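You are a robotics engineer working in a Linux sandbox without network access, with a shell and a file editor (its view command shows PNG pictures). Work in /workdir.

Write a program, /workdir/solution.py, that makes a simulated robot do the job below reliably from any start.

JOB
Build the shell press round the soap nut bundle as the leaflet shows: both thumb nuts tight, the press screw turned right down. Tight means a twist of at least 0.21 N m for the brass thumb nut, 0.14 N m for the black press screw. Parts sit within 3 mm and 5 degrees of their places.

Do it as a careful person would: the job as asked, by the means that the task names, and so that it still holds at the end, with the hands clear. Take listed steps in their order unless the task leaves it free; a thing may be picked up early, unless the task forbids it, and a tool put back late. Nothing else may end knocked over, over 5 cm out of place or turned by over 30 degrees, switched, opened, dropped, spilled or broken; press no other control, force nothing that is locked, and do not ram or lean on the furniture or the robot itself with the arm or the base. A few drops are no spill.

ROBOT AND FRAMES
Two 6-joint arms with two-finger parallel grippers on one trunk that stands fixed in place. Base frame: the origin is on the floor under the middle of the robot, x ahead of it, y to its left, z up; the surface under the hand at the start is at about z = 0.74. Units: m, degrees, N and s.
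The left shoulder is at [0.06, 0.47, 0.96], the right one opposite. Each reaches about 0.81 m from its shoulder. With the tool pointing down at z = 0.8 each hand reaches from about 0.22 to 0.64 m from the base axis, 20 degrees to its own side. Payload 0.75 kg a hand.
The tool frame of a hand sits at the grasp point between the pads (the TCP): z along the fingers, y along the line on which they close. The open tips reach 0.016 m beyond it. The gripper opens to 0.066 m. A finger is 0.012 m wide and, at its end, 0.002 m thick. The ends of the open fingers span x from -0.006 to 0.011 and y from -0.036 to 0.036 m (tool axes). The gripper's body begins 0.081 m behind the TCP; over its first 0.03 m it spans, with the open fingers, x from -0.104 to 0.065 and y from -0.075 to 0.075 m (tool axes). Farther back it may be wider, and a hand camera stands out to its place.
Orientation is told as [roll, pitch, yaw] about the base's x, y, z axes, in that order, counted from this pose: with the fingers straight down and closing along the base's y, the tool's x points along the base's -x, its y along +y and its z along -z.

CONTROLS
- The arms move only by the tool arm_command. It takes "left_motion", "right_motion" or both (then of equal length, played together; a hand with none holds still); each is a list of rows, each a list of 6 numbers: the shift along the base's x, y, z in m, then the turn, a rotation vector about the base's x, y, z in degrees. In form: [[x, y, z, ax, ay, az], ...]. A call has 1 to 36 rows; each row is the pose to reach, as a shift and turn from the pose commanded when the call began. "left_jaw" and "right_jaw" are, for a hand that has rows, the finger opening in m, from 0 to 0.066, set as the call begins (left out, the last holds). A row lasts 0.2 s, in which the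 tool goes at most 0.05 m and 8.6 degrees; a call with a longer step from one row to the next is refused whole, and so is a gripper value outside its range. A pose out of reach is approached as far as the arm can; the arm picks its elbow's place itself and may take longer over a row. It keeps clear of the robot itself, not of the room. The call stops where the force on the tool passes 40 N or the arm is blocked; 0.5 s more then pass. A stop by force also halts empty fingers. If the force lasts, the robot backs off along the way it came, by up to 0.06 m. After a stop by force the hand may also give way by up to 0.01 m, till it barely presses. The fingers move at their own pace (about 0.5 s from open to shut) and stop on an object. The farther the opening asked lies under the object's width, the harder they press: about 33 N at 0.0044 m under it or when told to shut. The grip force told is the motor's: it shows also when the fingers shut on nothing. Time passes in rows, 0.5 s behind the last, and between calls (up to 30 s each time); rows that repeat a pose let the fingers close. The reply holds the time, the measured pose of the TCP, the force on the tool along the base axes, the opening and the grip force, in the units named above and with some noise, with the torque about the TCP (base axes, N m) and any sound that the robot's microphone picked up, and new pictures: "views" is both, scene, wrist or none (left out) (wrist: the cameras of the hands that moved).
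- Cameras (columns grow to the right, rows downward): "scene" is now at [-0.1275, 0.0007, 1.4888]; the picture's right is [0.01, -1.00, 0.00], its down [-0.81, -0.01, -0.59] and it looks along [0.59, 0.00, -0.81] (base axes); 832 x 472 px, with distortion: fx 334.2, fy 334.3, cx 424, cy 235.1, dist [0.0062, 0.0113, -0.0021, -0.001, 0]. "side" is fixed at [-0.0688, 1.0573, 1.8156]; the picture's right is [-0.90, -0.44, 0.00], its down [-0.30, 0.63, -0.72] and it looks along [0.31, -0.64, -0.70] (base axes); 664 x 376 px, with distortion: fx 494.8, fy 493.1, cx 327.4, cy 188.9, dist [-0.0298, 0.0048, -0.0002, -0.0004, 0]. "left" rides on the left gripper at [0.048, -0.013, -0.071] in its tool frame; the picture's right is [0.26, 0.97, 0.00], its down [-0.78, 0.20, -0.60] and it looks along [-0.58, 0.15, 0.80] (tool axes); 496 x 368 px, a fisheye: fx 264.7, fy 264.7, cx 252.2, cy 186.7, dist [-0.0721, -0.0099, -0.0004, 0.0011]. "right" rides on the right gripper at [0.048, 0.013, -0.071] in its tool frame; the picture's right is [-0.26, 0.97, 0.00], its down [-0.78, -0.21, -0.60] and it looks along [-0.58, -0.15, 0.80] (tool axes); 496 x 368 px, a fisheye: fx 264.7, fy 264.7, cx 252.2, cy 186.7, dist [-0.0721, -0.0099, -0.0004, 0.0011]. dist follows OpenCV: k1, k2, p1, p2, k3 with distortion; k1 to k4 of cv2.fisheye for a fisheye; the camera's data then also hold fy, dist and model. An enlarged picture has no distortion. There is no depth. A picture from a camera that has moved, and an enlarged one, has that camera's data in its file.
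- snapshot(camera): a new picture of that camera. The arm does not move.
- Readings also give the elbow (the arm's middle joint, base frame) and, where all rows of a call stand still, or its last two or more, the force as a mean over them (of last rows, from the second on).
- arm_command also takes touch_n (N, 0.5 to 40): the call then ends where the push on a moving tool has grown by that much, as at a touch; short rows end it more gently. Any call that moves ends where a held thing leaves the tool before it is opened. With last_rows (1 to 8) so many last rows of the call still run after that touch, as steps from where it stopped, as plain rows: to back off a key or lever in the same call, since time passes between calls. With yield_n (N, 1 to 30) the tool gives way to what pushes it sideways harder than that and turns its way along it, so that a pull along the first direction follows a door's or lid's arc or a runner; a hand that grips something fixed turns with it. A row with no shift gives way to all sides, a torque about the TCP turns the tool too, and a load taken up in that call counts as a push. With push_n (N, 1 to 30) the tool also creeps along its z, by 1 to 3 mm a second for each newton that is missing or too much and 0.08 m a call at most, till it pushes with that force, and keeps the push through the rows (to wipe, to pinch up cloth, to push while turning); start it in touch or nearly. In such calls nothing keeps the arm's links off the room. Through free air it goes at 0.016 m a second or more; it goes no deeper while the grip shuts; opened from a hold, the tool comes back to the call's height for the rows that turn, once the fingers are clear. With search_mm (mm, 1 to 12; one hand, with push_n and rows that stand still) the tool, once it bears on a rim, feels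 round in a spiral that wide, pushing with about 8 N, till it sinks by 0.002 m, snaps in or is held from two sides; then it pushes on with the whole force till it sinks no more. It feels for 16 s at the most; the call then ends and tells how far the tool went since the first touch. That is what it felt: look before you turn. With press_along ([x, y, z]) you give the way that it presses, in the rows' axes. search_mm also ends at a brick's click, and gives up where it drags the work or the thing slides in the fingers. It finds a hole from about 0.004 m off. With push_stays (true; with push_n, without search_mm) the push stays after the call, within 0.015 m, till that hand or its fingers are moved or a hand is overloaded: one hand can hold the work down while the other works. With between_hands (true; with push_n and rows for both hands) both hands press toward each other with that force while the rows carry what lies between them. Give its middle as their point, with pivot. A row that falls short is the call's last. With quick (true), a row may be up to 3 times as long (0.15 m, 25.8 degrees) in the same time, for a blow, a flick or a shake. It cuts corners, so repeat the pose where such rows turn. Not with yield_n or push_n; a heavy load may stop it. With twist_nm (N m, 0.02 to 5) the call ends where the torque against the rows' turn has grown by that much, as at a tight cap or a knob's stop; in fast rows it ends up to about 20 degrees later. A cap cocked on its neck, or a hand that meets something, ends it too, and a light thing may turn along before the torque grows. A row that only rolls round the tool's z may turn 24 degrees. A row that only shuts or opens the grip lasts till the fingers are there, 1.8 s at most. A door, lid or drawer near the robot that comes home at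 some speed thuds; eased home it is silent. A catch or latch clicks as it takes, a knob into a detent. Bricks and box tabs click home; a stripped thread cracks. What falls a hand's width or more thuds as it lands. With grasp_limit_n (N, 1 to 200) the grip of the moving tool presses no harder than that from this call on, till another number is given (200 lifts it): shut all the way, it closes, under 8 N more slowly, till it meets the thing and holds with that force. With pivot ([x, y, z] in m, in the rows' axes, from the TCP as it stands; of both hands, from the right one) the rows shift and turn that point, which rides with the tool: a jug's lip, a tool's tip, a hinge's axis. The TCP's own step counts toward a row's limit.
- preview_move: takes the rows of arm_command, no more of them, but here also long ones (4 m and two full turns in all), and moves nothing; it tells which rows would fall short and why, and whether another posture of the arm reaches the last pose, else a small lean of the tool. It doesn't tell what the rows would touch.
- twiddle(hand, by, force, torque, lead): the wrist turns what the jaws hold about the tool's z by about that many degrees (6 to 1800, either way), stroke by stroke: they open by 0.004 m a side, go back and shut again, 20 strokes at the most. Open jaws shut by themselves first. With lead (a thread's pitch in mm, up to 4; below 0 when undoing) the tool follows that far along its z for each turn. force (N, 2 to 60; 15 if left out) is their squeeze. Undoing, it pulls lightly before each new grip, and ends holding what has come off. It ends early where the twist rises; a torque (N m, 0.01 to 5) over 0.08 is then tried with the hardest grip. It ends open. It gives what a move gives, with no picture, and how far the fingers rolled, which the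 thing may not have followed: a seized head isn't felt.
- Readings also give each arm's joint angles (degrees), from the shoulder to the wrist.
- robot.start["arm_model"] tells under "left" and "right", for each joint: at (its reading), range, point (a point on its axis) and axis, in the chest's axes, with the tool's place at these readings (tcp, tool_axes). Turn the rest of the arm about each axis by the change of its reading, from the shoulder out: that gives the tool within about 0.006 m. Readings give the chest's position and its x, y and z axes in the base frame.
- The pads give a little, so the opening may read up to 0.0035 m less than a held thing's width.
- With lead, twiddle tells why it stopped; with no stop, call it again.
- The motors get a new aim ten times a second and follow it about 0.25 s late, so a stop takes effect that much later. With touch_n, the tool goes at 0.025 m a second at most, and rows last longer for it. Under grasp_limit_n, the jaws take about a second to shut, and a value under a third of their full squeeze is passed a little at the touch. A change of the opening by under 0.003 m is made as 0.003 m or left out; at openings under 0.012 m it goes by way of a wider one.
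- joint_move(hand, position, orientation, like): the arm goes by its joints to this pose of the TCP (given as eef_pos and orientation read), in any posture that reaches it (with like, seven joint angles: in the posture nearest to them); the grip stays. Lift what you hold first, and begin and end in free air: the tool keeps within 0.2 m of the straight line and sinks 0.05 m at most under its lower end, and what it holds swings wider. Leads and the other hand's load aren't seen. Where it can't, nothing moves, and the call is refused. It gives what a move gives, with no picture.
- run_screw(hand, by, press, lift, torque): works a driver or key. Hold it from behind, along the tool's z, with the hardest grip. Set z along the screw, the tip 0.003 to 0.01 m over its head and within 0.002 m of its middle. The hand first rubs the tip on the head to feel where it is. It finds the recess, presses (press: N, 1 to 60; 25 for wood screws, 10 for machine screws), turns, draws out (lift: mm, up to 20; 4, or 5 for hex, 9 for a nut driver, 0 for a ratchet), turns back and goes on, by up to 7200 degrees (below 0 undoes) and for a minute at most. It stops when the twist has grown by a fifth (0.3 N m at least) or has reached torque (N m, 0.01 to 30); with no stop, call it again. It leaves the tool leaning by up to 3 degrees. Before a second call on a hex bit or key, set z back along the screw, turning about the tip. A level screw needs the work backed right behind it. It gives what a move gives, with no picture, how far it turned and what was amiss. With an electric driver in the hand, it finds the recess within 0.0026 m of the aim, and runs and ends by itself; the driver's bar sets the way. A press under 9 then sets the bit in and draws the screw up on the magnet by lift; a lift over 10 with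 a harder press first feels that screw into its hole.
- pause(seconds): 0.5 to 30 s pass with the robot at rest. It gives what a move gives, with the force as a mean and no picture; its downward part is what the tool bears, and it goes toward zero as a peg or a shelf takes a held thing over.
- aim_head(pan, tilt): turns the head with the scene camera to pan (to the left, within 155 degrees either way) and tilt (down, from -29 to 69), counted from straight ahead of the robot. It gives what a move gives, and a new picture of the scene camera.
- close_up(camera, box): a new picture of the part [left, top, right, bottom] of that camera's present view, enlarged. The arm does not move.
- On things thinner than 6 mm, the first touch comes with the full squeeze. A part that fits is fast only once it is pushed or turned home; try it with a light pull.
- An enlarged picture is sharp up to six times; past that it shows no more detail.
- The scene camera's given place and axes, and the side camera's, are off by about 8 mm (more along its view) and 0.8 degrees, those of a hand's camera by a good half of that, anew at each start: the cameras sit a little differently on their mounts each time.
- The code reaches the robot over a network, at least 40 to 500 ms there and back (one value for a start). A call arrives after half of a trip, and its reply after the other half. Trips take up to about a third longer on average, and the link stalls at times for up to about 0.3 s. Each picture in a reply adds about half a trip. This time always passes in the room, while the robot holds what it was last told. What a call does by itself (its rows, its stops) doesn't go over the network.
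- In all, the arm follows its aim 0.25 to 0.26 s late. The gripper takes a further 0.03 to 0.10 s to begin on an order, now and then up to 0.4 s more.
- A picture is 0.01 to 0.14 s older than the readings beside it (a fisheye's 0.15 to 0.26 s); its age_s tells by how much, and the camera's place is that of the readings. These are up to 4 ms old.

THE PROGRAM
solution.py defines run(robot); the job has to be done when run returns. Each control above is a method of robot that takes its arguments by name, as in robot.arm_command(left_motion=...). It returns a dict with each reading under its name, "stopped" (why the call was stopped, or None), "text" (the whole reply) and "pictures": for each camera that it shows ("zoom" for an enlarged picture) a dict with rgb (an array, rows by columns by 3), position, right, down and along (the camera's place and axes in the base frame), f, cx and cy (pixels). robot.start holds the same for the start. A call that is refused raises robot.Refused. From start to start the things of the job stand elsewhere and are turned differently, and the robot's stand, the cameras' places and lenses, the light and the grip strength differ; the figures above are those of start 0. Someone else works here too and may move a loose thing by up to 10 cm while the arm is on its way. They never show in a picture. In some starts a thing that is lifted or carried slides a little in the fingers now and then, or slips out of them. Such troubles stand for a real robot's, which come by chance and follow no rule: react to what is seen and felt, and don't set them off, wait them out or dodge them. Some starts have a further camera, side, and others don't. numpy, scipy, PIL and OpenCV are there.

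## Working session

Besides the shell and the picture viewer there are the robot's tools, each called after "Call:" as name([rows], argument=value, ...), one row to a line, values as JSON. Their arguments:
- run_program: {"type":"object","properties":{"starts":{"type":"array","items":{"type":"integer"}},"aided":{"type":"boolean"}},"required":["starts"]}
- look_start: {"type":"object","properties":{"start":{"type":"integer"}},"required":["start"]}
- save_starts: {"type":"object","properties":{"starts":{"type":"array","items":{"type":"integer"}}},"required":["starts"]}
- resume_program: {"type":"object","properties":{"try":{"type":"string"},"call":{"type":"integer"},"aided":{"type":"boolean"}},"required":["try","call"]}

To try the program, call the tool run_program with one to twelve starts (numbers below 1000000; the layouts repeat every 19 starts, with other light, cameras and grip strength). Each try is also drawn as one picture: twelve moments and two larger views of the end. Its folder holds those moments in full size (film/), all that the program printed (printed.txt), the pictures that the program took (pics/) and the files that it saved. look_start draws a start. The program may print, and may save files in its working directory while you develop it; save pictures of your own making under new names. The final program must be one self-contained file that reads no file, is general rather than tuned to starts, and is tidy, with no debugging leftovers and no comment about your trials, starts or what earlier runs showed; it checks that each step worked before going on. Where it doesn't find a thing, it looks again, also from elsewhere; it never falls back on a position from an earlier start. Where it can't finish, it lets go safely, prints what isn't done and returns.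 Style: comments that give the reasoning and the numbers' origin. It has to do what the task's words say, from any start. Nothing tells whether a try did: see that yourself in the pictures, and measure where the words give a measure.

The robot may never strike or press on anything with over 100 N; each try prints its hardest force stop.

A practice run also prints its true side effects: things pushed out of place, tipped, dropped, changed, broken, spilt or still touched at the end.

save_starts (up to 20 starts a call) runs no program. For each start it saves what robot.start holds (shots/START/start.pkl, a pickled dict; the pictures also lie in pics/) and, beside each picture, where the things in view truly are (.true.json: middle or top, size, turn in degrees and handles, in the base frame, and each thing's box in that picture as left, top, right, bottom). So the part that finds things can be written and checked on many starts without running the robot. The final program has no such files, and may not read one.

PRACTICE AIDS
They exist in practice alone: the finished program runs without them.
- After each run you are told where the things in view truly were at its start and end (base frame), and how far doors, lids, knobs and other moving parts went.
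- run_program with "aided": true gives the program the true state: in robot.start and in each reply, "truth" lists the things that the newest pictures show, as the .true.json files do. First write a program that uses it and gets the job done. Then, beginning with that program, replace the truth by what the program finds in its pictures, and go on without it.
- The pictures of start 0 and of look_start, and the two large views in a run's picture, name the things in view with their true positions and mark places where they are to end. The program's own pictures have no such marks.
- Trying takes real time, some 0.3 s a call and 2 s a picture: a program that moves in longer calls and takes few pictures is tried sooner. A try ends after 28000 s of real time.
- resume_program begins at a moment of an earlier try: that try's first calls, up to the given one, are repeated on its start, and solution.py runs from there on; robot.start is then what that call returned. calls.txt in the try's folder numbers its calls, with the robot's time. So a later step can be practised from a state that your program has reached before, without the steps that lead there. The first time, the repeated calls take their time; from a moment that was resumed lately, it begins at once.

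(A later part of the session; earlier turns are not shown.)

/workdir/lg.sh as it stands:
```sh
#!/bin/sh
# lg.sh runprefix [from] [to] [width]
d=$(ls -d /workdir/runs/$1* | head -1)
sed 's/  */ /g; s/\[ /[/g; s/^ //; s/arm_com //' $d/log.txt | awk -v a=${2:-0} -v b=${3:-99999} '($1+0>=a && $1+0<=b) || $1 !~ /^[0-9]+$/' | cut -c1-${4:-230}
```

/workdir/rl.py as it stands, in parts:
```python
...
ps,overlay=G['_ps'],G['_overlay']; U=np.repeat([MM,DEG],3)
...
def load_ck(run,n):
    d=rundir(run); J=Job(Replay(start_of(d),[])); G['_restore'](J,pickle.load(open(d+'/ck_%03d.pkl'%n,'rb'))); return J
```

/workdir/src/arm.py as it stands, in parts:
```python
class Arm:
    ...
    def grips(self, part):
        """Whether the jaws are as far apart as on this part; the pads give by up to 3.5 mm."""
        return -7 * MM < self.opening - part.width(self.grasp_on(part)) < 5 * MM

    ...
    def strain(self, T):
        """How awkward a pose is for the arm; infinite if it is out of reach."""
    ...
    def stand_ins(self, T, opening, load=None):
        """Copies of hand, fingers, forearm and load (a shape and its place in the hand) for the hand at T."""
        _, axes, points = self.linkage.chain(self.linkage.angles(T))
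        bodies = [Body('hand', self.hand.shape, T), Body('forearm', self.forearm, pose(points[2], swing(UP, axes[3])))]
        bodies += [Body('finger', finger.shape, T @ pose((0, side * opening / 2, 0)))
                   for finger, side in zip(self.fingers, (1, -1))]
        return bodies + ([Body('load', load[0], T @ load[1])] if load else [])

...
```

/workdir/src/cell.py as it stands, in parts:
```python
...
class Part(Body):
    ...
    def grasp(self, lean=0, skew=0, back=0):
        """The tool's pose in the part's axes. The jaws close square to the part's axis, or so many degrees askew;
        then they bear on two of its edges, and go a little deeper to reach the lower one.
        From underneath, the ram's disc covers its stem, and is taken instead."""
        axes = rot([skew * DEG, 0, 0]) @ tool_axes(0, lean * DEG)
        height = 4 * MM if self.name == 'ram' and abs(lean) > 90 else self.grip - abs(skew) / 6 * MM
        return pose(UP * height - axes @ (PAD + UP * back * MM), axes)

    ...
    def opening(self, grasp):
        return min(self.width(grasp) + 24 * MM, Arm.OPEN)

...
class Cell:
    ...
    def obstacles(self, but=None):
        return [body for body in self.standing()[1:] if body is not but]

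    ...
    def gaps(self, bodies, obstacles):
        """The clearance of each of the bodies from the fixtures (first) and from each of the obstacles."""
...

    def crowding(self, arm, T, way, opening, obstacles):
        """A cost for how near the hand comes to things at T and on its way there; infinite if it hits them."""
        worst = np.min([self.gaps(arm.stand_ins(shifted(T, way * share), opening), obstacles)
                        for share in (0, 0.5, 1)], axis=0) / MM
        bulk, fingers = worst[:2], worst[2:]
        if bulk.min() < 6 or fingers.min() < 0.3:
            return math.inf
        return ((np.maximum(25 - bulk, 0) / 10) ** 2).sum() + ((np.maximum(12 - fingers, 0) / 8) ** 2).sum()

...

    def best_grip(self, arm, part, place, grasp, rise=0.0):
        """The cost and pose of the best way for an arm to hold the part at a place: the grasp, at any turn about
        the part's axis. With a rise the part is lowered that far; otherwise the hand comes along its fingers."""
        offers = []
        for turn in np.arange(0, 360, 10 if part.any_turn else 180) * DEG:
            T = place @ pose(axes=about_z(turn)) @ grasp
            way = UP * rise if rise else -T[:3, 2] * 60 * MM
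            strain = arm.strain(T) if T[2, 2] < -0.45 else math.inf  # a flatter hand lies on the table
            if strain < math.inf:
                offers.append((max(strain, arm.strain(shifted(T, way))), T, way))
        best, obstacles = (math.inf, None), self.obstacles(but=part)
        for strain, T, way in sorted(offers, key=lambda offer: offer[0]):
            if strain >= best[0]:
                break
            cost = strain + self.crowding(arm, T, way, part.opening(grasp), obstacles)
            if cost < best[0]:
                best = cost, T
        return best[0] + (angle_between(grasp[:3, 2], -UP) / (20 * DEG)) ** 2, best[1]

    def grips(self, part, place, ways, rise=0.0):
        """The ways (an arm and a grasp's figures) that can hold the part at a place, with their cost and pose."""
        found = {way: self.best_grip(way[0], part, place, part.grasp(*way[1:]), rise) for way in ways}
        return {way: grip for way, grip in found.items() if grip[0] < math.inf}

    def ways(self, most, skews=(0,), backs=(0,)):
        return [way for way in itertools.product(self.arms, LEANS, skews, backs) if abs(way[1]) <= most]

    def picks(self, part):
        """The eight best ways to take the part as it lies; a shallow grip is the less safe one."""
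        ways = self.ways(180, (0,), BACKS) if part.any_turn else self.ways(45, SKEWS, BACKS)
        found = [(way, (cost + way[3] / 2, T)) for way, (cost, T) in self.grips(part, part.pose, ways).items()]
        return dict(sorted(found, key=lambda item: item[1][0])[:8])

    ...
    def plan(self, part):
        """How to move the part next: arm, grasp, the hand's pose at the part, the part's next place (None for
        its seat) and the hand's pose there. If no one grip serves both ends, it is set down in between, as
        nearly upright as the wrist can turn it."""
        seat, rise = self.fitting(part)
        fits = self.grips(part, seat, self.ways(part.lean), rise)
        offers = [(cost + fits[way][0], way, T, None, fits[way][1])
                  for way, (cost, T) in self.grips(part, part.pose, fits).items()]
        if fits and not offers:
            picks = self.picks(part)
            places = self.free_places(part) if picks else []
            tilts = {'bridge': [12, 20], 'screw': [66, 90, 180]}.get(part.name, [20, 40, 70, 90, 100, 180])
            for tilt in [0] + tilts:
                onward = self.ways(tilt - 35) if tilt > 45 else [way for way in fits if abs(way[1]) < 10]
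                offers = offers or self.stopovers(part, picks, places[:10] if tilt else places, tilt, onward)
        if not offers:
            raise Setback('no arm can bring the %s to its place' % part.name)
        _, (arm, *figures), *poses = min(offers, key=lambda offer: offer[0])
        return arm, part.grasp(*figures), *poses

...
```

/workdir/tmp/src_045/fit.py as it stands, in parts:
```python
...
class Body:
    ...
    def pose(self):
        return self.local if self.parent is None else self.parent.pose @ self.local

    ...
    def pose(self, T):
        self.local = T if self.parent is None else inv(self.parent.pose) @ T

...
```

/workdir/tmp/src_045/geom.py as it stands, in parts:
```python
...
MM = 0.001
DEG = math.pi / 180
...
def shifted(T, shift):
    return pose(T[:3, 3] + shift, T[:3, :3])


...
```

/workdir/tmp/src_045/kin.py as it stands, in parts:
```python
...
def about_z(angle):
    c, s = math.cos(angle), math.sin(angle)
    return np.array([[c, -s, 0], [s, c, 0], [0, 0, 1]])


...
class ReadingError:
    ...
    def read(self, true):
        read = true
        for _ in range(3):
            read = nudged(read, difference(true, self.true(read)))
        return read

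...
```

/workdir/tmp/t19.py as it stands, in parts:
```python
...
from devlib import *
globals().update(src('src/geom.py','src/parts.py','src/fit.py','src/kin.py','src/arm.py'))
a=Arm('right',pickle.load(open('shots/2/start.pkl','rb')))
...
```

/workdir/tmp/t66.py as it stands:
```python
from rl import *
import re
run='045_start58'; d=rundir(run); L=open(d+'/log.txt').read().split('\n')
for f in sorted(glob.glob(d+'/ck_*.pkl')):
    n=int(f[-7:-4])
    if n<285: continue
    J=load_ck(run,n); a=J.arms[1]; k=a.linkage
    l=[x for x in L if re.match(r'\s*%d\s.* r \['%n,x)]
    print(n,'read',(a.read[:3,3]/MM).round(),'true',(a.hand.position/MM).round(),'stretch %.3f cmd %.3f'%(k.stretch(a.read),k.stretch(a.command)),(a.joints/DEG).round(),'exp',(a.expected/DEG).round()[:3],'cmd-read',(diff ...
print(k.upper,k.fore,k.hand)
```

```bash
cd /workdir && export OMP_NUM_THREADS=1; export PYTHONPATH=/workdir:$PYTHONPATH; ./lg.sh 045_start58 345 420 170; python3 tmp/t66.py | head -30
```

```text
345 642 r [465.7 -48.4 766.6] o29.9 F[-2 -3 3] w[-5 70 -127] tw-0.01 g33 
346 645 r [463.5 -50.1 786.7] o29.9 F[1 1 -7] w[-5 74 -127] bri[-4.1 208.6 -101.3] 
346 645 == insert right
347 647 r [452.6 -61.2 787. ] o29.9 F[4 4 -3] w[-4 79 -128] bri[8.9 197.8 -101.1] stopped in row 5 (right hand): the force on the tool passed its limit at 40
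347 647 !! SETBACK in send : a move ended early: stopped in row 5 (right hand): the force on the tool passed its limit at 40 N (the readings are from after the stop); the
347 647 == recover
348 648 r [452.9 -61. 786.3] o29.9 F[3 3 -3] w[-4 78 -128] bri[8.6 198.1 -101.8] 
349 650 r [451.2 -61.9 826.8] o29.9 F[1 1 -8] w[-4 86 -128] bri[10.1 196.2 -61.3] 
350 651 joint_m r [449. -64.4 818. ] o29.9 F[0 1 -2] w[-4 86 -128] bri[12.9 193.9 -70. ] 
351 654 r [451.1 -111.2 785.6] o29.9 F[-4 -4 -3] w[-4 86 -120] bri[61.3 198.2 -102.3] stopped in row 6 (right hand): the force on the tool passed its limit at 40
351 654 !! SETBACK in send : a move ended early: stopped in row 6 (right hand): the force on the tool passed its limit at 40 N (the readings are from after the stop); the
351 654 == recover
352 655 r [450.4 -111.9 781.7] o29.9 F[6 5 -4] w[-4 85 -120] bri[62. 197.6 -106.2] 
353 657 r [449.1 -113.6 824.3] o29.9 F[1 1 -7] w[-4 91 -120] bri[63.9 196.2 -63.6] 
354 658 joint_m r [447.4 -115.7 816.5] o29.9 F[1 1 -2] w[-4 91 -120] bri[66.5 194.6 -71.3] 
355 663 r [427.3 -369.1 1013.5] o29.9 F[7 3 -3] w[-1 92 -56] bri[318.6 193.7 125.5] 
356 668 r [250.6 -497.3 1053.7] o29.9 F[4 -1 -2] w[2 92 -2] bri[458.3 29.6 165.5] 
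360 668 SURVEY fra[261.2 -36.6 739.3] t0.0 y-94.9 | bri[249.5 -496.6 1035.1] t7.5 y-179.9 | nut[517.3 -124.9 747.9] t0.0 | nut[559. -255.7 747.9] t0.0 | scr[595. -181.7 7
360 668 TRUTH fra | bri | nut | nut | scr
360 668 == set_down right
361 675 r [466.1 -320.3 986.5] o29.9 F[-6 -3 -6] w[-2 82 -66] bri[267.1 228.5 99. ] 
362 680 r [463. -59.1 773.3] o29.9 F[-7 -8 -1] w[-5 72 -127] bri[6.1 206.4 -114. ] 
363 681 r [463. -58.8 773.3] o29.9 F[-7 -7 0] w[-5 72 -127] bri[5.8 206.3 -114. ] 
365 681 LOOK r d[-1. -1. -0.3 0.1 -0.5 0.2] sup 0.77/230 | bridge sup 0.95 d[-0.8 -0.5 5.9 0.9 1.1 -0. ] 
366 684 r [465.8 -49.7 774.3] o29.9 F[-6 -7 -3] w[-4 76 -128] bri[-3. 209.7 -119. ] 
367 686 r [467.6 -45.6 779.2] o29.9 F[2 2 -3] w[-4 76 -128] bri[-7.4 211.3 -114. ] 
368 687 r [467.5 -47.4 779.2] o29.9 F[-3 -4 -3] w[-4 77 -128] bri[-5.4 211.4 -114. ] 
368 687 settled [0.7 -1.5 -0.8] rot [-0.1 -0.2 0.2]
369 689 r [466.1 -48.7 773.5] o29.9 F[-3 -4 5] w[-4 77 -128] bri[-3.8 209.9 -119.7] 
369 689 == release right
370 691 r [465.9 -48.7 773.9] o29.9 F[-4 -4 -4] w[-4 77 -128] bri[-3.9 209.7 -119.3] 
371 692 r [466.9 -48. 776.4] o43.7 F[-4 -5 0] w[-4 77 -128] 
372 694 r [465.7 -45. 806.5] o43.7 F[6 6 -2] w[-4 81 -128] 
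374 694 LOOK r d[0.8 -0.7 -0.4 0.2 0.4 -0.2] sup 0.83/569 | bridge sup 0.94 d[1.2 -0.9 -0.8 0.3 -0.3 -0.1] [470.1 -50. 748.8] t0.0 y-0.0
374 694 == fit bridge
374 694 PLAN bridge right lean -8 skew 0 None
374 694 == pick right bridge
375 698 r [460.4 -48.6 816.2] o53.8 F[9 10 -2] w[-5 75 -127] 
377 698 LOOK r d[0.3 -0.2 -0.1 0.1 0.2 -0.1] sup 0.83/671 | bridge sup 0.92 d[0.1 -0.2 0.1 0. -0. -0.1] [470.2 -50.2 748.9] t0.0 y-0.1
378 701 r [465.2 -49.4 790.1] o53.8 F[0 1 2] w[-5 71 -127] 
380 701 LOOK r d[0.3 0.3 -0.5 -0.1 0.1 0. ] sup 0.86/606 | bridge sup 0.92 d[-0.1 0.5 -0.2 0. 0. 0.1] [470.2 -49.7 748.7] t0.0 y-0.1
381 704 r [465.2 -50.5 765.4] o53.8 F[-8 -8 2] w[-5 71 -127] 
382 706 r [467.7 -50.3 766.4] o53.8 F[-3 -2 2] w[-5 70 -127] 
383 708 r [466.9 -51.4 766.9] o53.8 F[-7 -7 1] w[-5 71 -127] 
384 710 r [467.8 -49.9 768.9] o53.8 F[-7 -7 1] w[-5 71 -127] 
384 710 settled [0.5 0.2 -0.5] rot [0. 0.1 -0. ]
385 712 r [467.9 -49.7 769. ] o29.9 F[-2 -2 3] w[-5 71 -127] tw0.07 g33 
386 714 r [462.8 -54. 777.2] o29.9 F[6 6 -10] w[-4 75 -128] bri[1.1 206.2 -112.7] 
386 714 == insert right
387 716 r [455.7 -62.4 774.8] o29.9 F[1 3 -4] w[-4 78 -128] bri[10.8 199.2 -115.1] stopped in row 4 (right hand): the force on the tool passed its limit at 40
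387 716 !! SETBACK in send : a move ended early: stopped in row 4 (right hand): the force on the tool passed its limit at 40 N (the readings are from after the stop); the
387 716 == recover
388 717 r [455.9 -62.1 774.5] o29.9 F[2 2 -3] w[-4 77 -128] bri[10.5 199.4 -115.4] 
389 720 r [454.4 -62.8 815.1] o29.9 F[1 2 -7] w[-4 85 -128] bri[11.6 197.6 -74.9] 
390 721 joint_m r [452.4 -65.1 806.1] o29.9 F[1 1 -2] w[-4 85 -128] bri[14.4 195.6 -83.8] 
391 722 r [455.6 -108.9 780.6] o29.9 F[-7 -7 -2] w[-3 85 -119] bri[59.1 200.5 -109.1] stopped in row 6 (right hand): the force on the tool passed its limit at 40
391 722 !! SETBACK in send : a move ended early: stopped in row 6 (right hand): the force on the tool passed its limit at 40 N (the readings are from after the stop); the
391 722 == recover
392 724 r [454.6 -107.3 781. ] o29.9 F[-7 -6 -2] w[-3 85 -119] bri[57.7 199.4 -108.7] 
393 726 r [453.5 -104.6 825.8] o29.9 F[5 5 -7] w[-3 93 -120] bri[55.3 198.1 -63.9] 
394 727 joint_m r [451.9 -106.5 818.2] o29.9 F[0 0 -2] w[-3 93 -120] bri[57.5 196.3 -71.4] 
395 730 r [460.3 -161.4 807.2] o29.9 F[-8 -6 -4] w[-3 92 -107] bri[112.4 207.3 -82. ] stopped in row 7 (right hand): the force on the tool passed its limit at 40
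395 730 !! SETBACK in send : a move ended early: stopped in row 7 (right hand): the force on the tool passed its limit at 40 N (the readings are from after the stop); the
395 730 == recover
396 731 r [460.3 -159.8 806.7] o29.9 F[2 1 -3] w[-3 92 -107] bri[110.7 207.3 -82.5] 
397 733 r [460.5 -160.2 851.2] o29.9 F[6 6 -6] w[-3 100 -108] bri[111.4 207.4 -37.9] 
398 734 joint_m r [458.9 -161.4 844. ] o29.9 F[1 1 -1] w[-3 100 -108] bri[112.9 205.6 -45. ] 
399 739 r [397.9 -408.9 1035.2] o29.9 F[7 2 -2] w[0 95 -43] bri[360.2 166.6 145.4] 
400 743 r [251.6 -497.9 1051.4] o29.9 F[4 1 -1] w[2 91 -2] bri[459.9 30.7 161.4] 
404 743 SURVEY fra[261.2 -36.6 739.3] t0.0 y-94.9 | bri[252. -497.6 1031. ] t7.5 y-179.9 | nut[516.8 -127.8 747.9] t0.0 | nut[559. -255.7 747.9] t0.0 | scr[595. -181.7 74
404 743 TRUTH fra | bri | nut | nut | scr
404 743 == set_down right
405 750 r [465.5 -321.9 986.5] o29.9 F[-6 -2 -6] w[-2 82 -66] bri[267.2 228.4 97.3] 
406 755 r [465.8 -58.2 778.1] o29.9 F[-8 -9 -2] w[-6 74 -128] bri[4.8 207.7 -111. ] 
407 756 r [466.1 -57.3 777.9] o29.9 F[-8 -9 -1] w[-6 74 -128] bri[3.8 208. -111.2] 
409 756 LOOK r d[-1.3 -0.1 -0.1 -0.1 -0.5 0.4] sup 0.78/239 | bridge sup 0.94 d[0.7 -0.1 0.6 0.8 6.5 0.1] 
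410 760 r [463.7 -49.2 770.4] o29.9 F[-6 -7 -2] w[0 84 -130] bri[-3.7 205.3 -119.5] 
411 762 r [466. -50.5 775.3] o29.9 F[-8 -9 -2] w[0 86 -130] bri[-2.6 207.7 -114.6] 
411 762 TEXT {} right hand out of reach, approached as far as the arm can: row 6 (row 6: joint 2 at its end (1 is at the shoulder); short by 0.004 m and 0.0 degrees)
411 762 !! SETBACK in send : a move ended early: right hand out of reach, approached as far as the arm can
411 762 == recover
412 763 r [466.1 -50.4 775.3] o29.9 F[-8 -7 -3] w[0 86 -130] bri[-2.7 207.8 -114.6] 
413 766 r [466.8 -50. 834.1] o29.9 F[-1 -1 -4] w[0 96 -131] bri[-3.4 208.5 -55.7] 
414 767 joint_m r [461.6 -54.4 808.3] o29.9 F[-1 0 -5] w[0 94 -131] bri[2.2 203.1 -81.5] 
415 769 r [479.7 -119.9 779.2] o29.9 F[3 2 -4] w[1 96 -115] bri[68.1 223.9 -110.3] stopped in row 7 (right hand): the force on the tool passed its limit at 40
415 769 !! SETBACK in send : a move ended early: stopped in row 7 (right hand): the force on the tool passed its limit at 40 N (the readings are from after the stop); the
415 769 == recover
416 770 r [479.8 -119.8 779.2] o29.9 F[2 1 -4] w[1 96 -115] bri[67.9 224. -110.3] 
417 773 r [477.2 -120.8 822.5] o29.9 F[3 4 -8] w[1 105 -115] bri[69.4 221.4 -67. ] 
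418 774 joint_m r [473.1 -124.1 805.2] o29.9 F[4 4 -4] w[1 104 -115] bri[73.5 217.2 -84.2] 
419 779 r [450.5 -368.1 1041.7] o29.9 F[8 3 -2] w[2 99 -54] bri[316. 215. 151.9] 
420 783 r [252.5 -496.6 1061.9] o29.9 F[4 0 0] w[2 93 -2] bri[458.8 29.9 172. ] 
286 read [ 262. -483. 1056.] true [ 247. -498. 1054.] stretch 0.595 cmd 0.601 [ -6. -18. 107.   3.  92.  -2.] exp [ -6. -17. 107.] cmd-read [ 3. -0.  4. -0. -1. -0.] 
289 read [ 262. -483. 1056.] true [ 247. -498. 1054.] stretch 0.595 cmd 0.601 [ -6. -18. 107.   3.  92.  -2.] exp [ -6. -17. 107.] cmd-read [ 3. -0.  4. -0. -1. -0.] 
291 read [ 262. -483. 1056.] true [ 247. -498. 1054.] stretch 0.595 cmd 0.601 [ -6. -18. 107.   3.  92.  -2.] exp [ -6. -17. 107.] cmd-read [ 3. -0.  4. -0. -1. -0.] 
305 read [ 404. -143.  797.] true [ 390. -150.  798.] stretch 0.755 cmd 0.761 [ 49.  46.  82. -19.  49.  -9.] exp [49. 45. 82.] cmd-read [ 9.  8. 26.  2. -2. -0.] ['w[-19  49  -9]']
312 read [483. -39. 772.] true [470. -49. 772.] stretch 0.990 cmd 0.990 [43. 81. 16.  8. 81. 46.] exp [43. 81. 18.] cmd-read [ 3.  4.  7.  1. -1. -0.] ['w[ 8 82 46]']
317 read [490. -40. 812.] true [477. -51. 816.] stretch 0.995 cmd 0.996 [42. 80. 11.  8. 87. 46.] exp [42. 79. 13.] cmd-read [ 5.  6. 28.  2. -2. -0.] 
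326 read [483. -34. 802.] true [469. -42. 809.] stretch 0.960 cmd 0.960 [ 49.  70.  32. -12.  70.  57.] exp [49. 70. 32.] cmd-read [0. 0. 0. 0. 0. 0.] ['w[-12  70  57]']
336 read [ 270. -486. 1053.] true [ 251. -500. 1051.] stretch 0.600 cmd 0.600 [ -6. -16. 106.   2.  91.  -2.] exp [ -6. -16. 106.] cmd-read [-2.  1.  3.  0. -1.  0.] 
346 read [477. -41. 786.] true [463. -50. 787.] stretch 0.969 cmd 0.971 [  47.   73.   29.   -5.   75. -127.] exp [47. 73. 29.] cmd-read [ 8. 10. 41.  3. -3.  0.] ['w[  -5   74 -127]']
347 read [466. -52. 787.] true [453. -61. 787.] stretch 0.967 cmd 0.967 [  47.   73.   29.   -4.   79. -128.] exp [47. 73. 29.] cmd-read [0. 0. 0. 0. 0. 0.] ['w[  -4   79 -128]']
351 read [ 464. -102.  786.] true [ 451. -111.  786.] stretch 0.961 cmd 0.961 [  44.   72.   32.   -3.   86. -120.] exp [44. 72. 32.] cmd-read [0. 0. 0. 0. 0. 0.] ['w[  -4   86 -120]']
360 read [ 268. -484. 1055.] true [ 251. -497. 1054.] stretch 0.600 cmd 0.601 [ -5. -16. 106.   2.  92.  -2.] exp [ -5. -16. 106.] cmd-read [ 0. -0.  4.  0. -1. -0.] 
369 read [480. -39. 773.] true [466. -49. 774.] stretch 0.979 cmd 0.978 [  47.   77.   23.   -4.   77. -128.] exp [47. 77. 25.] cmd-read [ 3.  3.  7.  1. -1. -0.] ['w[  -4   77 -128]']
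374 read [480. -35. 806.] true [467. -46. 806.] stretch 0.983 cmd 0.984 [  47.   75.   21.   -4.   81. -128.] exp [47. 75. 22.] cmd-read [ 3.  7. 27.  2. -2.  0.] 
386 read [476. -44. 777.] true [463. -54. 777.] stretch 0.970 cmd 0.973 [  47.   75.   28.   -4.   75. -128.] exp [47. 73. 28.] cmd-read [12. 12. 53.  4. -4.  0.] ['w[  -4   75 -128]']
387 read [469. -52. 775.] true [456. -62. 775.] stretch 0.969 cmd 0.969 [  47.   74.   29.   -4.   78. -128.] exp [47. 74. 29.] cmd-read [0. 0. 0. 0. 0. 0.] ['w[  -4   78 -128]']
391 read [468. -98. 781.] true [ 456. -109.  781.] stretch 0.964 cmd 0.964 [  43.   73.   31.   -3.   85. -119.] exp [43. 73. 31.] cmd-read [0. 0. 0. 0. 0. 0.] ['w[  -3   85 -119]']
395 read [ 473. -150.  808.] true [ 460. -161.  807.] stretch 0.956 cmd 0.956 [  39.   69.   34.   -3.   93. -107.] exp [39. 69. 34.] cmd-read [0. 0. 0. 0. 0. 0.] ['w[  -3   92 -107]']
404 read [ 269. -484. 1052.] true [ 252. -498. 1051.] stretch 0.598 cmd 0.600 [ -6. -16. 107.   2.  91.  -2.] exp [ -6. -16. 107.] cmd-read [-1. -1.  6. -0. -1. -0.] 
411 read [480. -40. 775.] true [466. -51. 775.] stretch 0.994 cmd 0.994 [  46.   82.   13.    0.   85. -130.] exp [46. 82. 13.] cmd-read [0. 0. 0. 0. 0. 0.] ['w[   0   86 -130]']
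415 read [ 494. -109.  780.] true [ 480. -120.  779.] stretch 0.994 cmd 0.994 [  39.   82.   12.    1.   96. -115.] exp [39. 82. 12.] cmd-read [0. 0. 0. 0. 0. 0.] ['w[   1   96 -115]']
424 read [ 269. -482. 1063.] true [ 253. -497. 1062.] stretch 0.610 cmd 0.613 [ -5. -17. 105.   2.  93.  -2.] exp [ -5. -17. 105.] cmd-read [ 1.  0.  5.  0. -1. -0.] 
428 read [ 269. -482. 1063.] true [ 253. -497. 1062.] stretch 0.610 cmd 0.613 [ -5. -17. 105.   2.  93.  -2.] exp [ -5. -17. 105.] cmd-read [ 1.  0.  5.  0. -1. -0.] 
0.3058699560270672 0.29997601570792287 0.19972964226674014
```

```bash
cd /workdir && ls runs/045_start58 | grep -v ck_ | head -20; cat runs/045_start58/printed.txt | head; sed -n 344,352p runs/045_start58/calls.txt | cut -c1-600; grep -a "^347" runs/045_start58/log.txt | cut -c1-900
```

```text
calls.txt
film
film.png
log.txt
looks
pics
printed.txt
solution.py
start.pkl
The press is not finished: the right hand has no room where it is to go. Still to fit: bridge, nut, nut, screw.
fitted 5 real 1839 s
344 640.8 s arm_command
345 642.3 s arm_command
346 644.7 s arm_command
347 646.7 s arm_command
348 647.9 s arm_command
349 650.4 s arm_command
350 651.4 s joint_move
351 653.5 s arm_command
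352 654.7 s arm_command
347  647    arm_com  r [452.6 -61.2 787. ] o29.9 F[ 4  4 -3] w[  -4   79 -128] bri[   8.9  197.8 -101.1] stopped in row 5 (right hand): the force on the tool passed its limit at 40
347  647 !! SETBACK in send : a move ended early: stopped in row 5 (right hand): the force on the tool passed its limit at 40 N (the readings are from after the stop); the commanded pose is now the measured one
347  647 == recover
```

```bash
cd /workdir && grep -a -h "passed its limit" runs/04[05]*/log.txt runs/039*/log.txt | grep -a -v SETBACK | sed 's/  */ /g' | cut -c1-150 | head -40; grep -a -l "passed its limit" runs/0[34]*/log.txt
```

```text
347 647 arm_com r [452.6 -61.2 787. ] o29.9 F[ 4 4 -3] w[ -4 79 -128] bri[ 8.9 197.8 -101.1] stopped in row 5 (right hand): the force on the tool pass
351 654 arm_com r [ 451.1 -111.2 785.6] o29.9 F[-4 -4 -3] w[ -4 86 -120] bri[ 61.3 198.2 -102.3] stopped in row 6 (right hand): the force on the tool 
387 716 arm_com r [455.7 -62.4 774.8] o29.9 F[ 1 3 -4] w[ -4 78 -128] bri[ 10.8 199.2 -115.1] stopped in row 4 (right hand): the force on the tool pas
391 722 arm_com r [ 455.6 -108.9 780.6] o29.9 F[-7 -7 -2] w[ -3 85 -119] bri[ 59.1 200.5 -109.1] stopped in row 6 (right hand): the force on the tool 
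395 730 arm_com r [ 460.3 -161.4 807.2] o29.9 F[-8 -6 -4] w[ -3 92 -107] bri[112.4 207.3 -82. ] stopped in row 7 (right hand): the force on the tool p
415 769 arm_com r [ 479.7 -119.9 779.2] o29.9 F[ 3 2 -4] w[ 1 96 -115] bri[ 68.1 223.9 -110.3] stopped in row 7 (right hand): the force on the tool pa
474 839 arm_com l [263.4 24.7 919.6] o27.0 F[-1 3 0] w[-5 75 1] nut[-1.1 -0.7 18.2] stopped in row 6 (left hand): the force on the tool passed its lim
runs/030_start21/log.txt
runs/030_start22/log.txt
runs/030_start25/log.txt
runs/030_start27/log.txt
runs/039_start37/log.txt
runs/041_start49/log.txt
runs/045_start58/log.txt
```

```bash
cd /workdir && export OMP_NUM_THREADS=1; export PYTHONPATH=/workdir:$PYTHONPATH
grep -a -h "PLAN bridge" runs/045*/log.txt runs/040*/log.txt | sed 's/  */ /g' | cut -c1-100 | awk '{$1="";$2="";print}' | sort | uniq -c | sort -rn | head -30; sed -n 1,110p src/geom.py | grep -n "^def " ; cat tmp/t59.py
cat > tmp/t67.py <<'E'
from rl import *
J=load_ck('045_start55',263); c=J.cell; part=c.parts[5]
for w,v in c.picks(part).items(): print(w[0].name,w[1:],round(v[0],1))
E
python3 tmp/t67.py
```

```text
     44   PLAN bridge right lean 0 skew 0 None
      6   PLAN bridge right lean -8 skew 0 None
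      4   PLAN bridge left lean 0 skew 0 None
      1   PLAN bridge right lean 8 skew 10 (array([436.1, 31.6, 759.2]), 12)
      1   PLAN bridge right lean 15 skew 0 None
      1   PLAN bridge right lean 0 skew 10 (array([470. , -49.3, 748. ]), 0)
      1   PLAN bridge right lean -8 skew 10 (array([398.8, 9.6, 751.1]), 12)
      1   PLAN bridge right lean -8 skew 10 (array([398.8, 3.8, 751.1]), 12)
24:def unit(v):
29:def rot(vector):
33:def rotvec(matrix):
37:def pose(position=(0, 0, 0), axes=None):
45:def inv(T):
49:def apply(T, points):
53:def nudged(T, change):
58:def difference(T, reference):
63:def shifted(T, shift):
67:def swing(a, b):
74:def angle_between(a, b):
78:def heading(v):
82:def wrap(angle):
# compare plans with the logged ones: args run ; every logged PLAN / DRAG that follows a checkpoint
from rl import *
import re,time
for run in sys.argv[1:]:
    d=rundir(run); L=open(d+'/log.txt').read().split('\n')
    for i,l in enumerate(L):
        m=re.match(r'\s*(\d+)\s+\d+ (PLAN (\w+) .*|DRAG.*)',l)
        if not m or not os.path.exists(d+'/ck_%03d.pkl'%int(m.group(1))): continue
        J=load_ck(run,int(m.group(1))); c=J.cell; t=time.time()
        try:
            if m.group(3):
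                part=next(p for p in c.parts if not p.fitted)
                if part.name!=m.group(3): continue
                r=c.plan(part); q=r[0].joints_for(r[2])/DEG
                new='PLAN %s %s lean %.0f skew %.0f'%(part.name,r[0].name,math.atan2(r[1][0,2],-r[1][2,2])/DEG,math.asin(r[1][2,1])/DEG)
                same=m.group(2).replace('-0 ','0 ').startswith(new.replace('-0 ','0 ').replace('skew -0','skew 0')) and ('None' in l)==(r[3] is None)
                back=(np.linalg.norm(apply(r[1],PAD)[:2])+abs(apply(r[1],PAD)[2]-part.grip))/MM
                if not same or back>1 or q[1]>77: print(run[4:],m.group(1),m.group(2)[5:70],'->',new[5:],r[3] is not None,'back %.0f pitch %.1f %.0fs'%(back,q[1],time.time()-t),flush=True)
            else:
                r=c.plan_drag(); new=str([(a.name,(np.array(w)/(1,MM,DEG,DEG)).round().tolist()) for a,w in r[0].items()])
                if new not in l: print(run[4:],m.group(1),l[9:110],'->',new,flush=True)
        except Setback as e: print(run[4:],m.group(1),m.group(2)[:50],'->',e,flush=True)
```

```bash
cd /workdir && export OMP_NUM_THREADS=1; export PYTHONPATH=/workdir:$PYTHONPATH
cat > tmp/t67.py <<'E'
from rl import *
J=load_ck('045_start55',263); c=J.cell; part=c.parts[5]
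print(ps(c.board),[b.name for b in c.obstacles(but=part)])
best=[]
for arm,lean,skew,back in itertools.product(c.arms,(0,15,-15,22,-22,30,-30,38,-38,45,-45,52,-52),(0,5,-5,10,-10,14,-14,18,-18,22,-22),(0,2.5,5)):
  for op in (54,44):
    for turn in (0,180):
        T=part.pose@pose(axes=about_z(turn*DEG))@part.grasp(lean,skew,back)
        if T[2,2]<-0.45 and arm.strain(T)<math.inf:
            g=np.min([c.gaps(arm.stand_ins(shifted(T,-T[:3,2]*0.06*s),op*MM),c.obstacles(but=part)) for s in (0,.5,1)],axis=0)/MM
            best.append((round(min(g[:2].min()-6,g[2:].min()-.3),1),arm.name[0],lean,skew,back,op,turn,g.min(axis=1).round(1),g.argmin(axis=1),round(arm.strain(shifted(T,-T[:3,2]*0.06)),1)))
for b in sorted(best,key=lambda b:-b[0])[:25]: print('    ',*b)
E
python3 tmp/t67.py; ls runs/045_start55/pics | tail -3; ls runs/045_start55/film
```

```text
[521.57  66.65 740.  ] t0.0 y-91.9 ['frame', 'cup', 'sieve', 'basket', 'bundle', 'ram', 'nut', 'nut', 'screw']
     -0.0 l -30 14 5 54 0 [13.  48.5  4.7  0.3] [1 1 1 0] 1.0
     -0.0 l -30 14 5 44 0 [13.  48.5  7.4  0.3] [1 1 1 0] 1.0
     -0.2 l -22 14 5 54 0 [ 5.8 37.   4.5  0.7] [4 1 1 0] 0.8
     -0.2 l -22 14 5 44 0 [ 5.8 37.   8.4  0.7] [4 1 0 0] 0.8
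     -0.4 l -38 14 5 54 0 [13.  55.6  4.1 -0.1] [1 1 1 0] 1.7
     -0.4 l -38 14 5 44 0 [13.  55.6  7.6 -0.1] [1 1 0 0] 1.7
     -0.5 l -38 10 2.5 54 0 [ 5.5 55.2  1.7  0.4] [1 1 1 0] 1.8
     -0.5 l -38 10 2.5 44 0 [ 5.5 55.2  4.4  0.1] [1 1 1 0] 1.8
     -0.5 l -38 10 5 54 0 [ 5.5 57.5  2.3  2.4] [1 1 1 0] 1.8
     -0.5 l -38 10 5 44 0 [ 5.5 57.5  6.3  2.1] [1 1 1 0] 1.8
     -1.2 l 38 -10 5 54 180 [ 5.  57.2 -0.9  2. ] [1 1 0 1] 1.8
     -1.5 l 30 -10 5 54 180 [ 4.5 50.6  0.1  3.3] [1 1 0 1] 0.7
     -1.5 l 30 -10 5 44 180 [ 4.5 50.6 -0.2  4.3] [1 1 0 0] 0.7
     -1.5 l -30 10 2.5 54 0 [ 4.5 48.8  2.3  0.6] [1 1 1 0] 1.0
     -1.5 l -30 10 2.5 44 0 [ 4.5 48.8  4.8  0.3] [1 1 0 0] 1.0
     -1.5 l -30 10 5 54 0 [ 4.5 51.1  3.3  2.8] [1 1 1 0] 1.0
     -1.5 l -30 10 5 44 0 [ 4.5 51.1  6.3  2.5] [1 1 1 0] 1.0
     -1.5 l 38 -10 5 44 180 [ 5.  57.2 -1.2  3.2] [1 1 0 0] 1.8
     -1.6 l 22 -14 5 54 180 [ 4.8 36.2 -1.3  4.8] [4 1 0 1] 0.3
     -1.6 l 22 -14 5 44 180 [ 4.8 36.2 -1.3  6.4] [4 1 0 0] 0.3
     -1.8 l -30 10 0 54 0 [ 4.5 46.6  1.3 -1.5] [1 1 1 0] 1.0
     -1.9 l -22 14 2.5 44 0 [ 4.8 34.9  6.  -1.6] [4 1 0 0] 0.8
     -1.9 l -22 18 5 44 0 [ 6.5 33.2  9.2 -1.6] [4 1 0 0] 0.8
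     -1.9 l -38 10 0 54 0 [ 5.5 52.9  0.8 -1.6] [1 1 1 0] 1.8
     -2.0 l -22 10 2.5 54 0 [ 4.  38.1  3.3  0.9] [4 1 1 0] 0.7
331_zoom.png
332_zoom.json
332_zoom.png
00_0s.png
01_52s.png
02_70s.png
03_93s.png
04_115s.png
05_147s.png
06_193s.png
07_242s.png
08_292s.png
09_360s.png
10_424s.png
11_517s.png
```

```bash
cd /workdir && python3 - <<'E'
import re
def sub(f,a,b,n=1):
    s=open(f).read(); assert s.count(a)>=1,(f,a); assert n!=1 or s.count(a)==1,(f,a,s.count(a)); open(f,'w').write(s.replace(a,b))
C,J,A,E_='src/cell.py','src/job.py','src/arm.py','src/eyes.py'
# leeway
sub(C,'''    def crowding(self, arm, T, way, opening, obstacles):
        """A cost for how near the hand comes to things at T and on its way there; infinite if it hits them."""
''','''    def crowding(self, arm, T, way, opening, obstacles, leeway=0):
        """A cost for how near the hand comes to things at T and on its way there; infinite if it hits them.
        With a leeway it may come so many mm nearer; the soft arm then slides off what it brushes."""
''')
sub(C,"if bulk.min() < 6 or fingers.min() < 0.3:","if min(bulk.min() - 6, fingers.min() - 0.3) < -leeway:")
sub(C,"def best_grip(self, arm, part, place, grasp, rise=0.0):","def best_grip(self, arm, part, place, grasp, rise=0.0, leeway=0):")
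sub(C,"part.opening(grasp), obstacles)\n            if cost","part.opening(grasp), obstacles, leeway)\n            if cost")
sub(C,"def grips(self, part, place, ways, rise=0.0):","def grips(self, part, place, ways, **options):")
sub(C,"part.grasp(*way[1:]), rise) for way in ways}","part.grasp(*way[1:]), **options) for way in ways}")
sub(C,'''        found = [(way, (cost + way[3] / 2, T)) for way, (cost, T) in self.grips(part, part.pose, ways).items()]
''','''        grips = self.grips(part, part.pose, ways) or self.grips(part, part.pose, ways, leeway=3)
        found = [(way, (cost + way[3] / 2, T)) for way, (cost, T) in grips.items()]
''')
sub(C,"fits = self.grips(part, seat, self.ways(part.lean), rise)","fits = self.grips(part, seat, self.ways(part.lean), rise=rise)")
E
grep -n "rise" src/job.py | head
```

```text
232:        seat, rise = cell.fitting(part)
239:            cost, planned = cell.best_grip(arm, part, seat, arm.grasp_on(part), rise)
```

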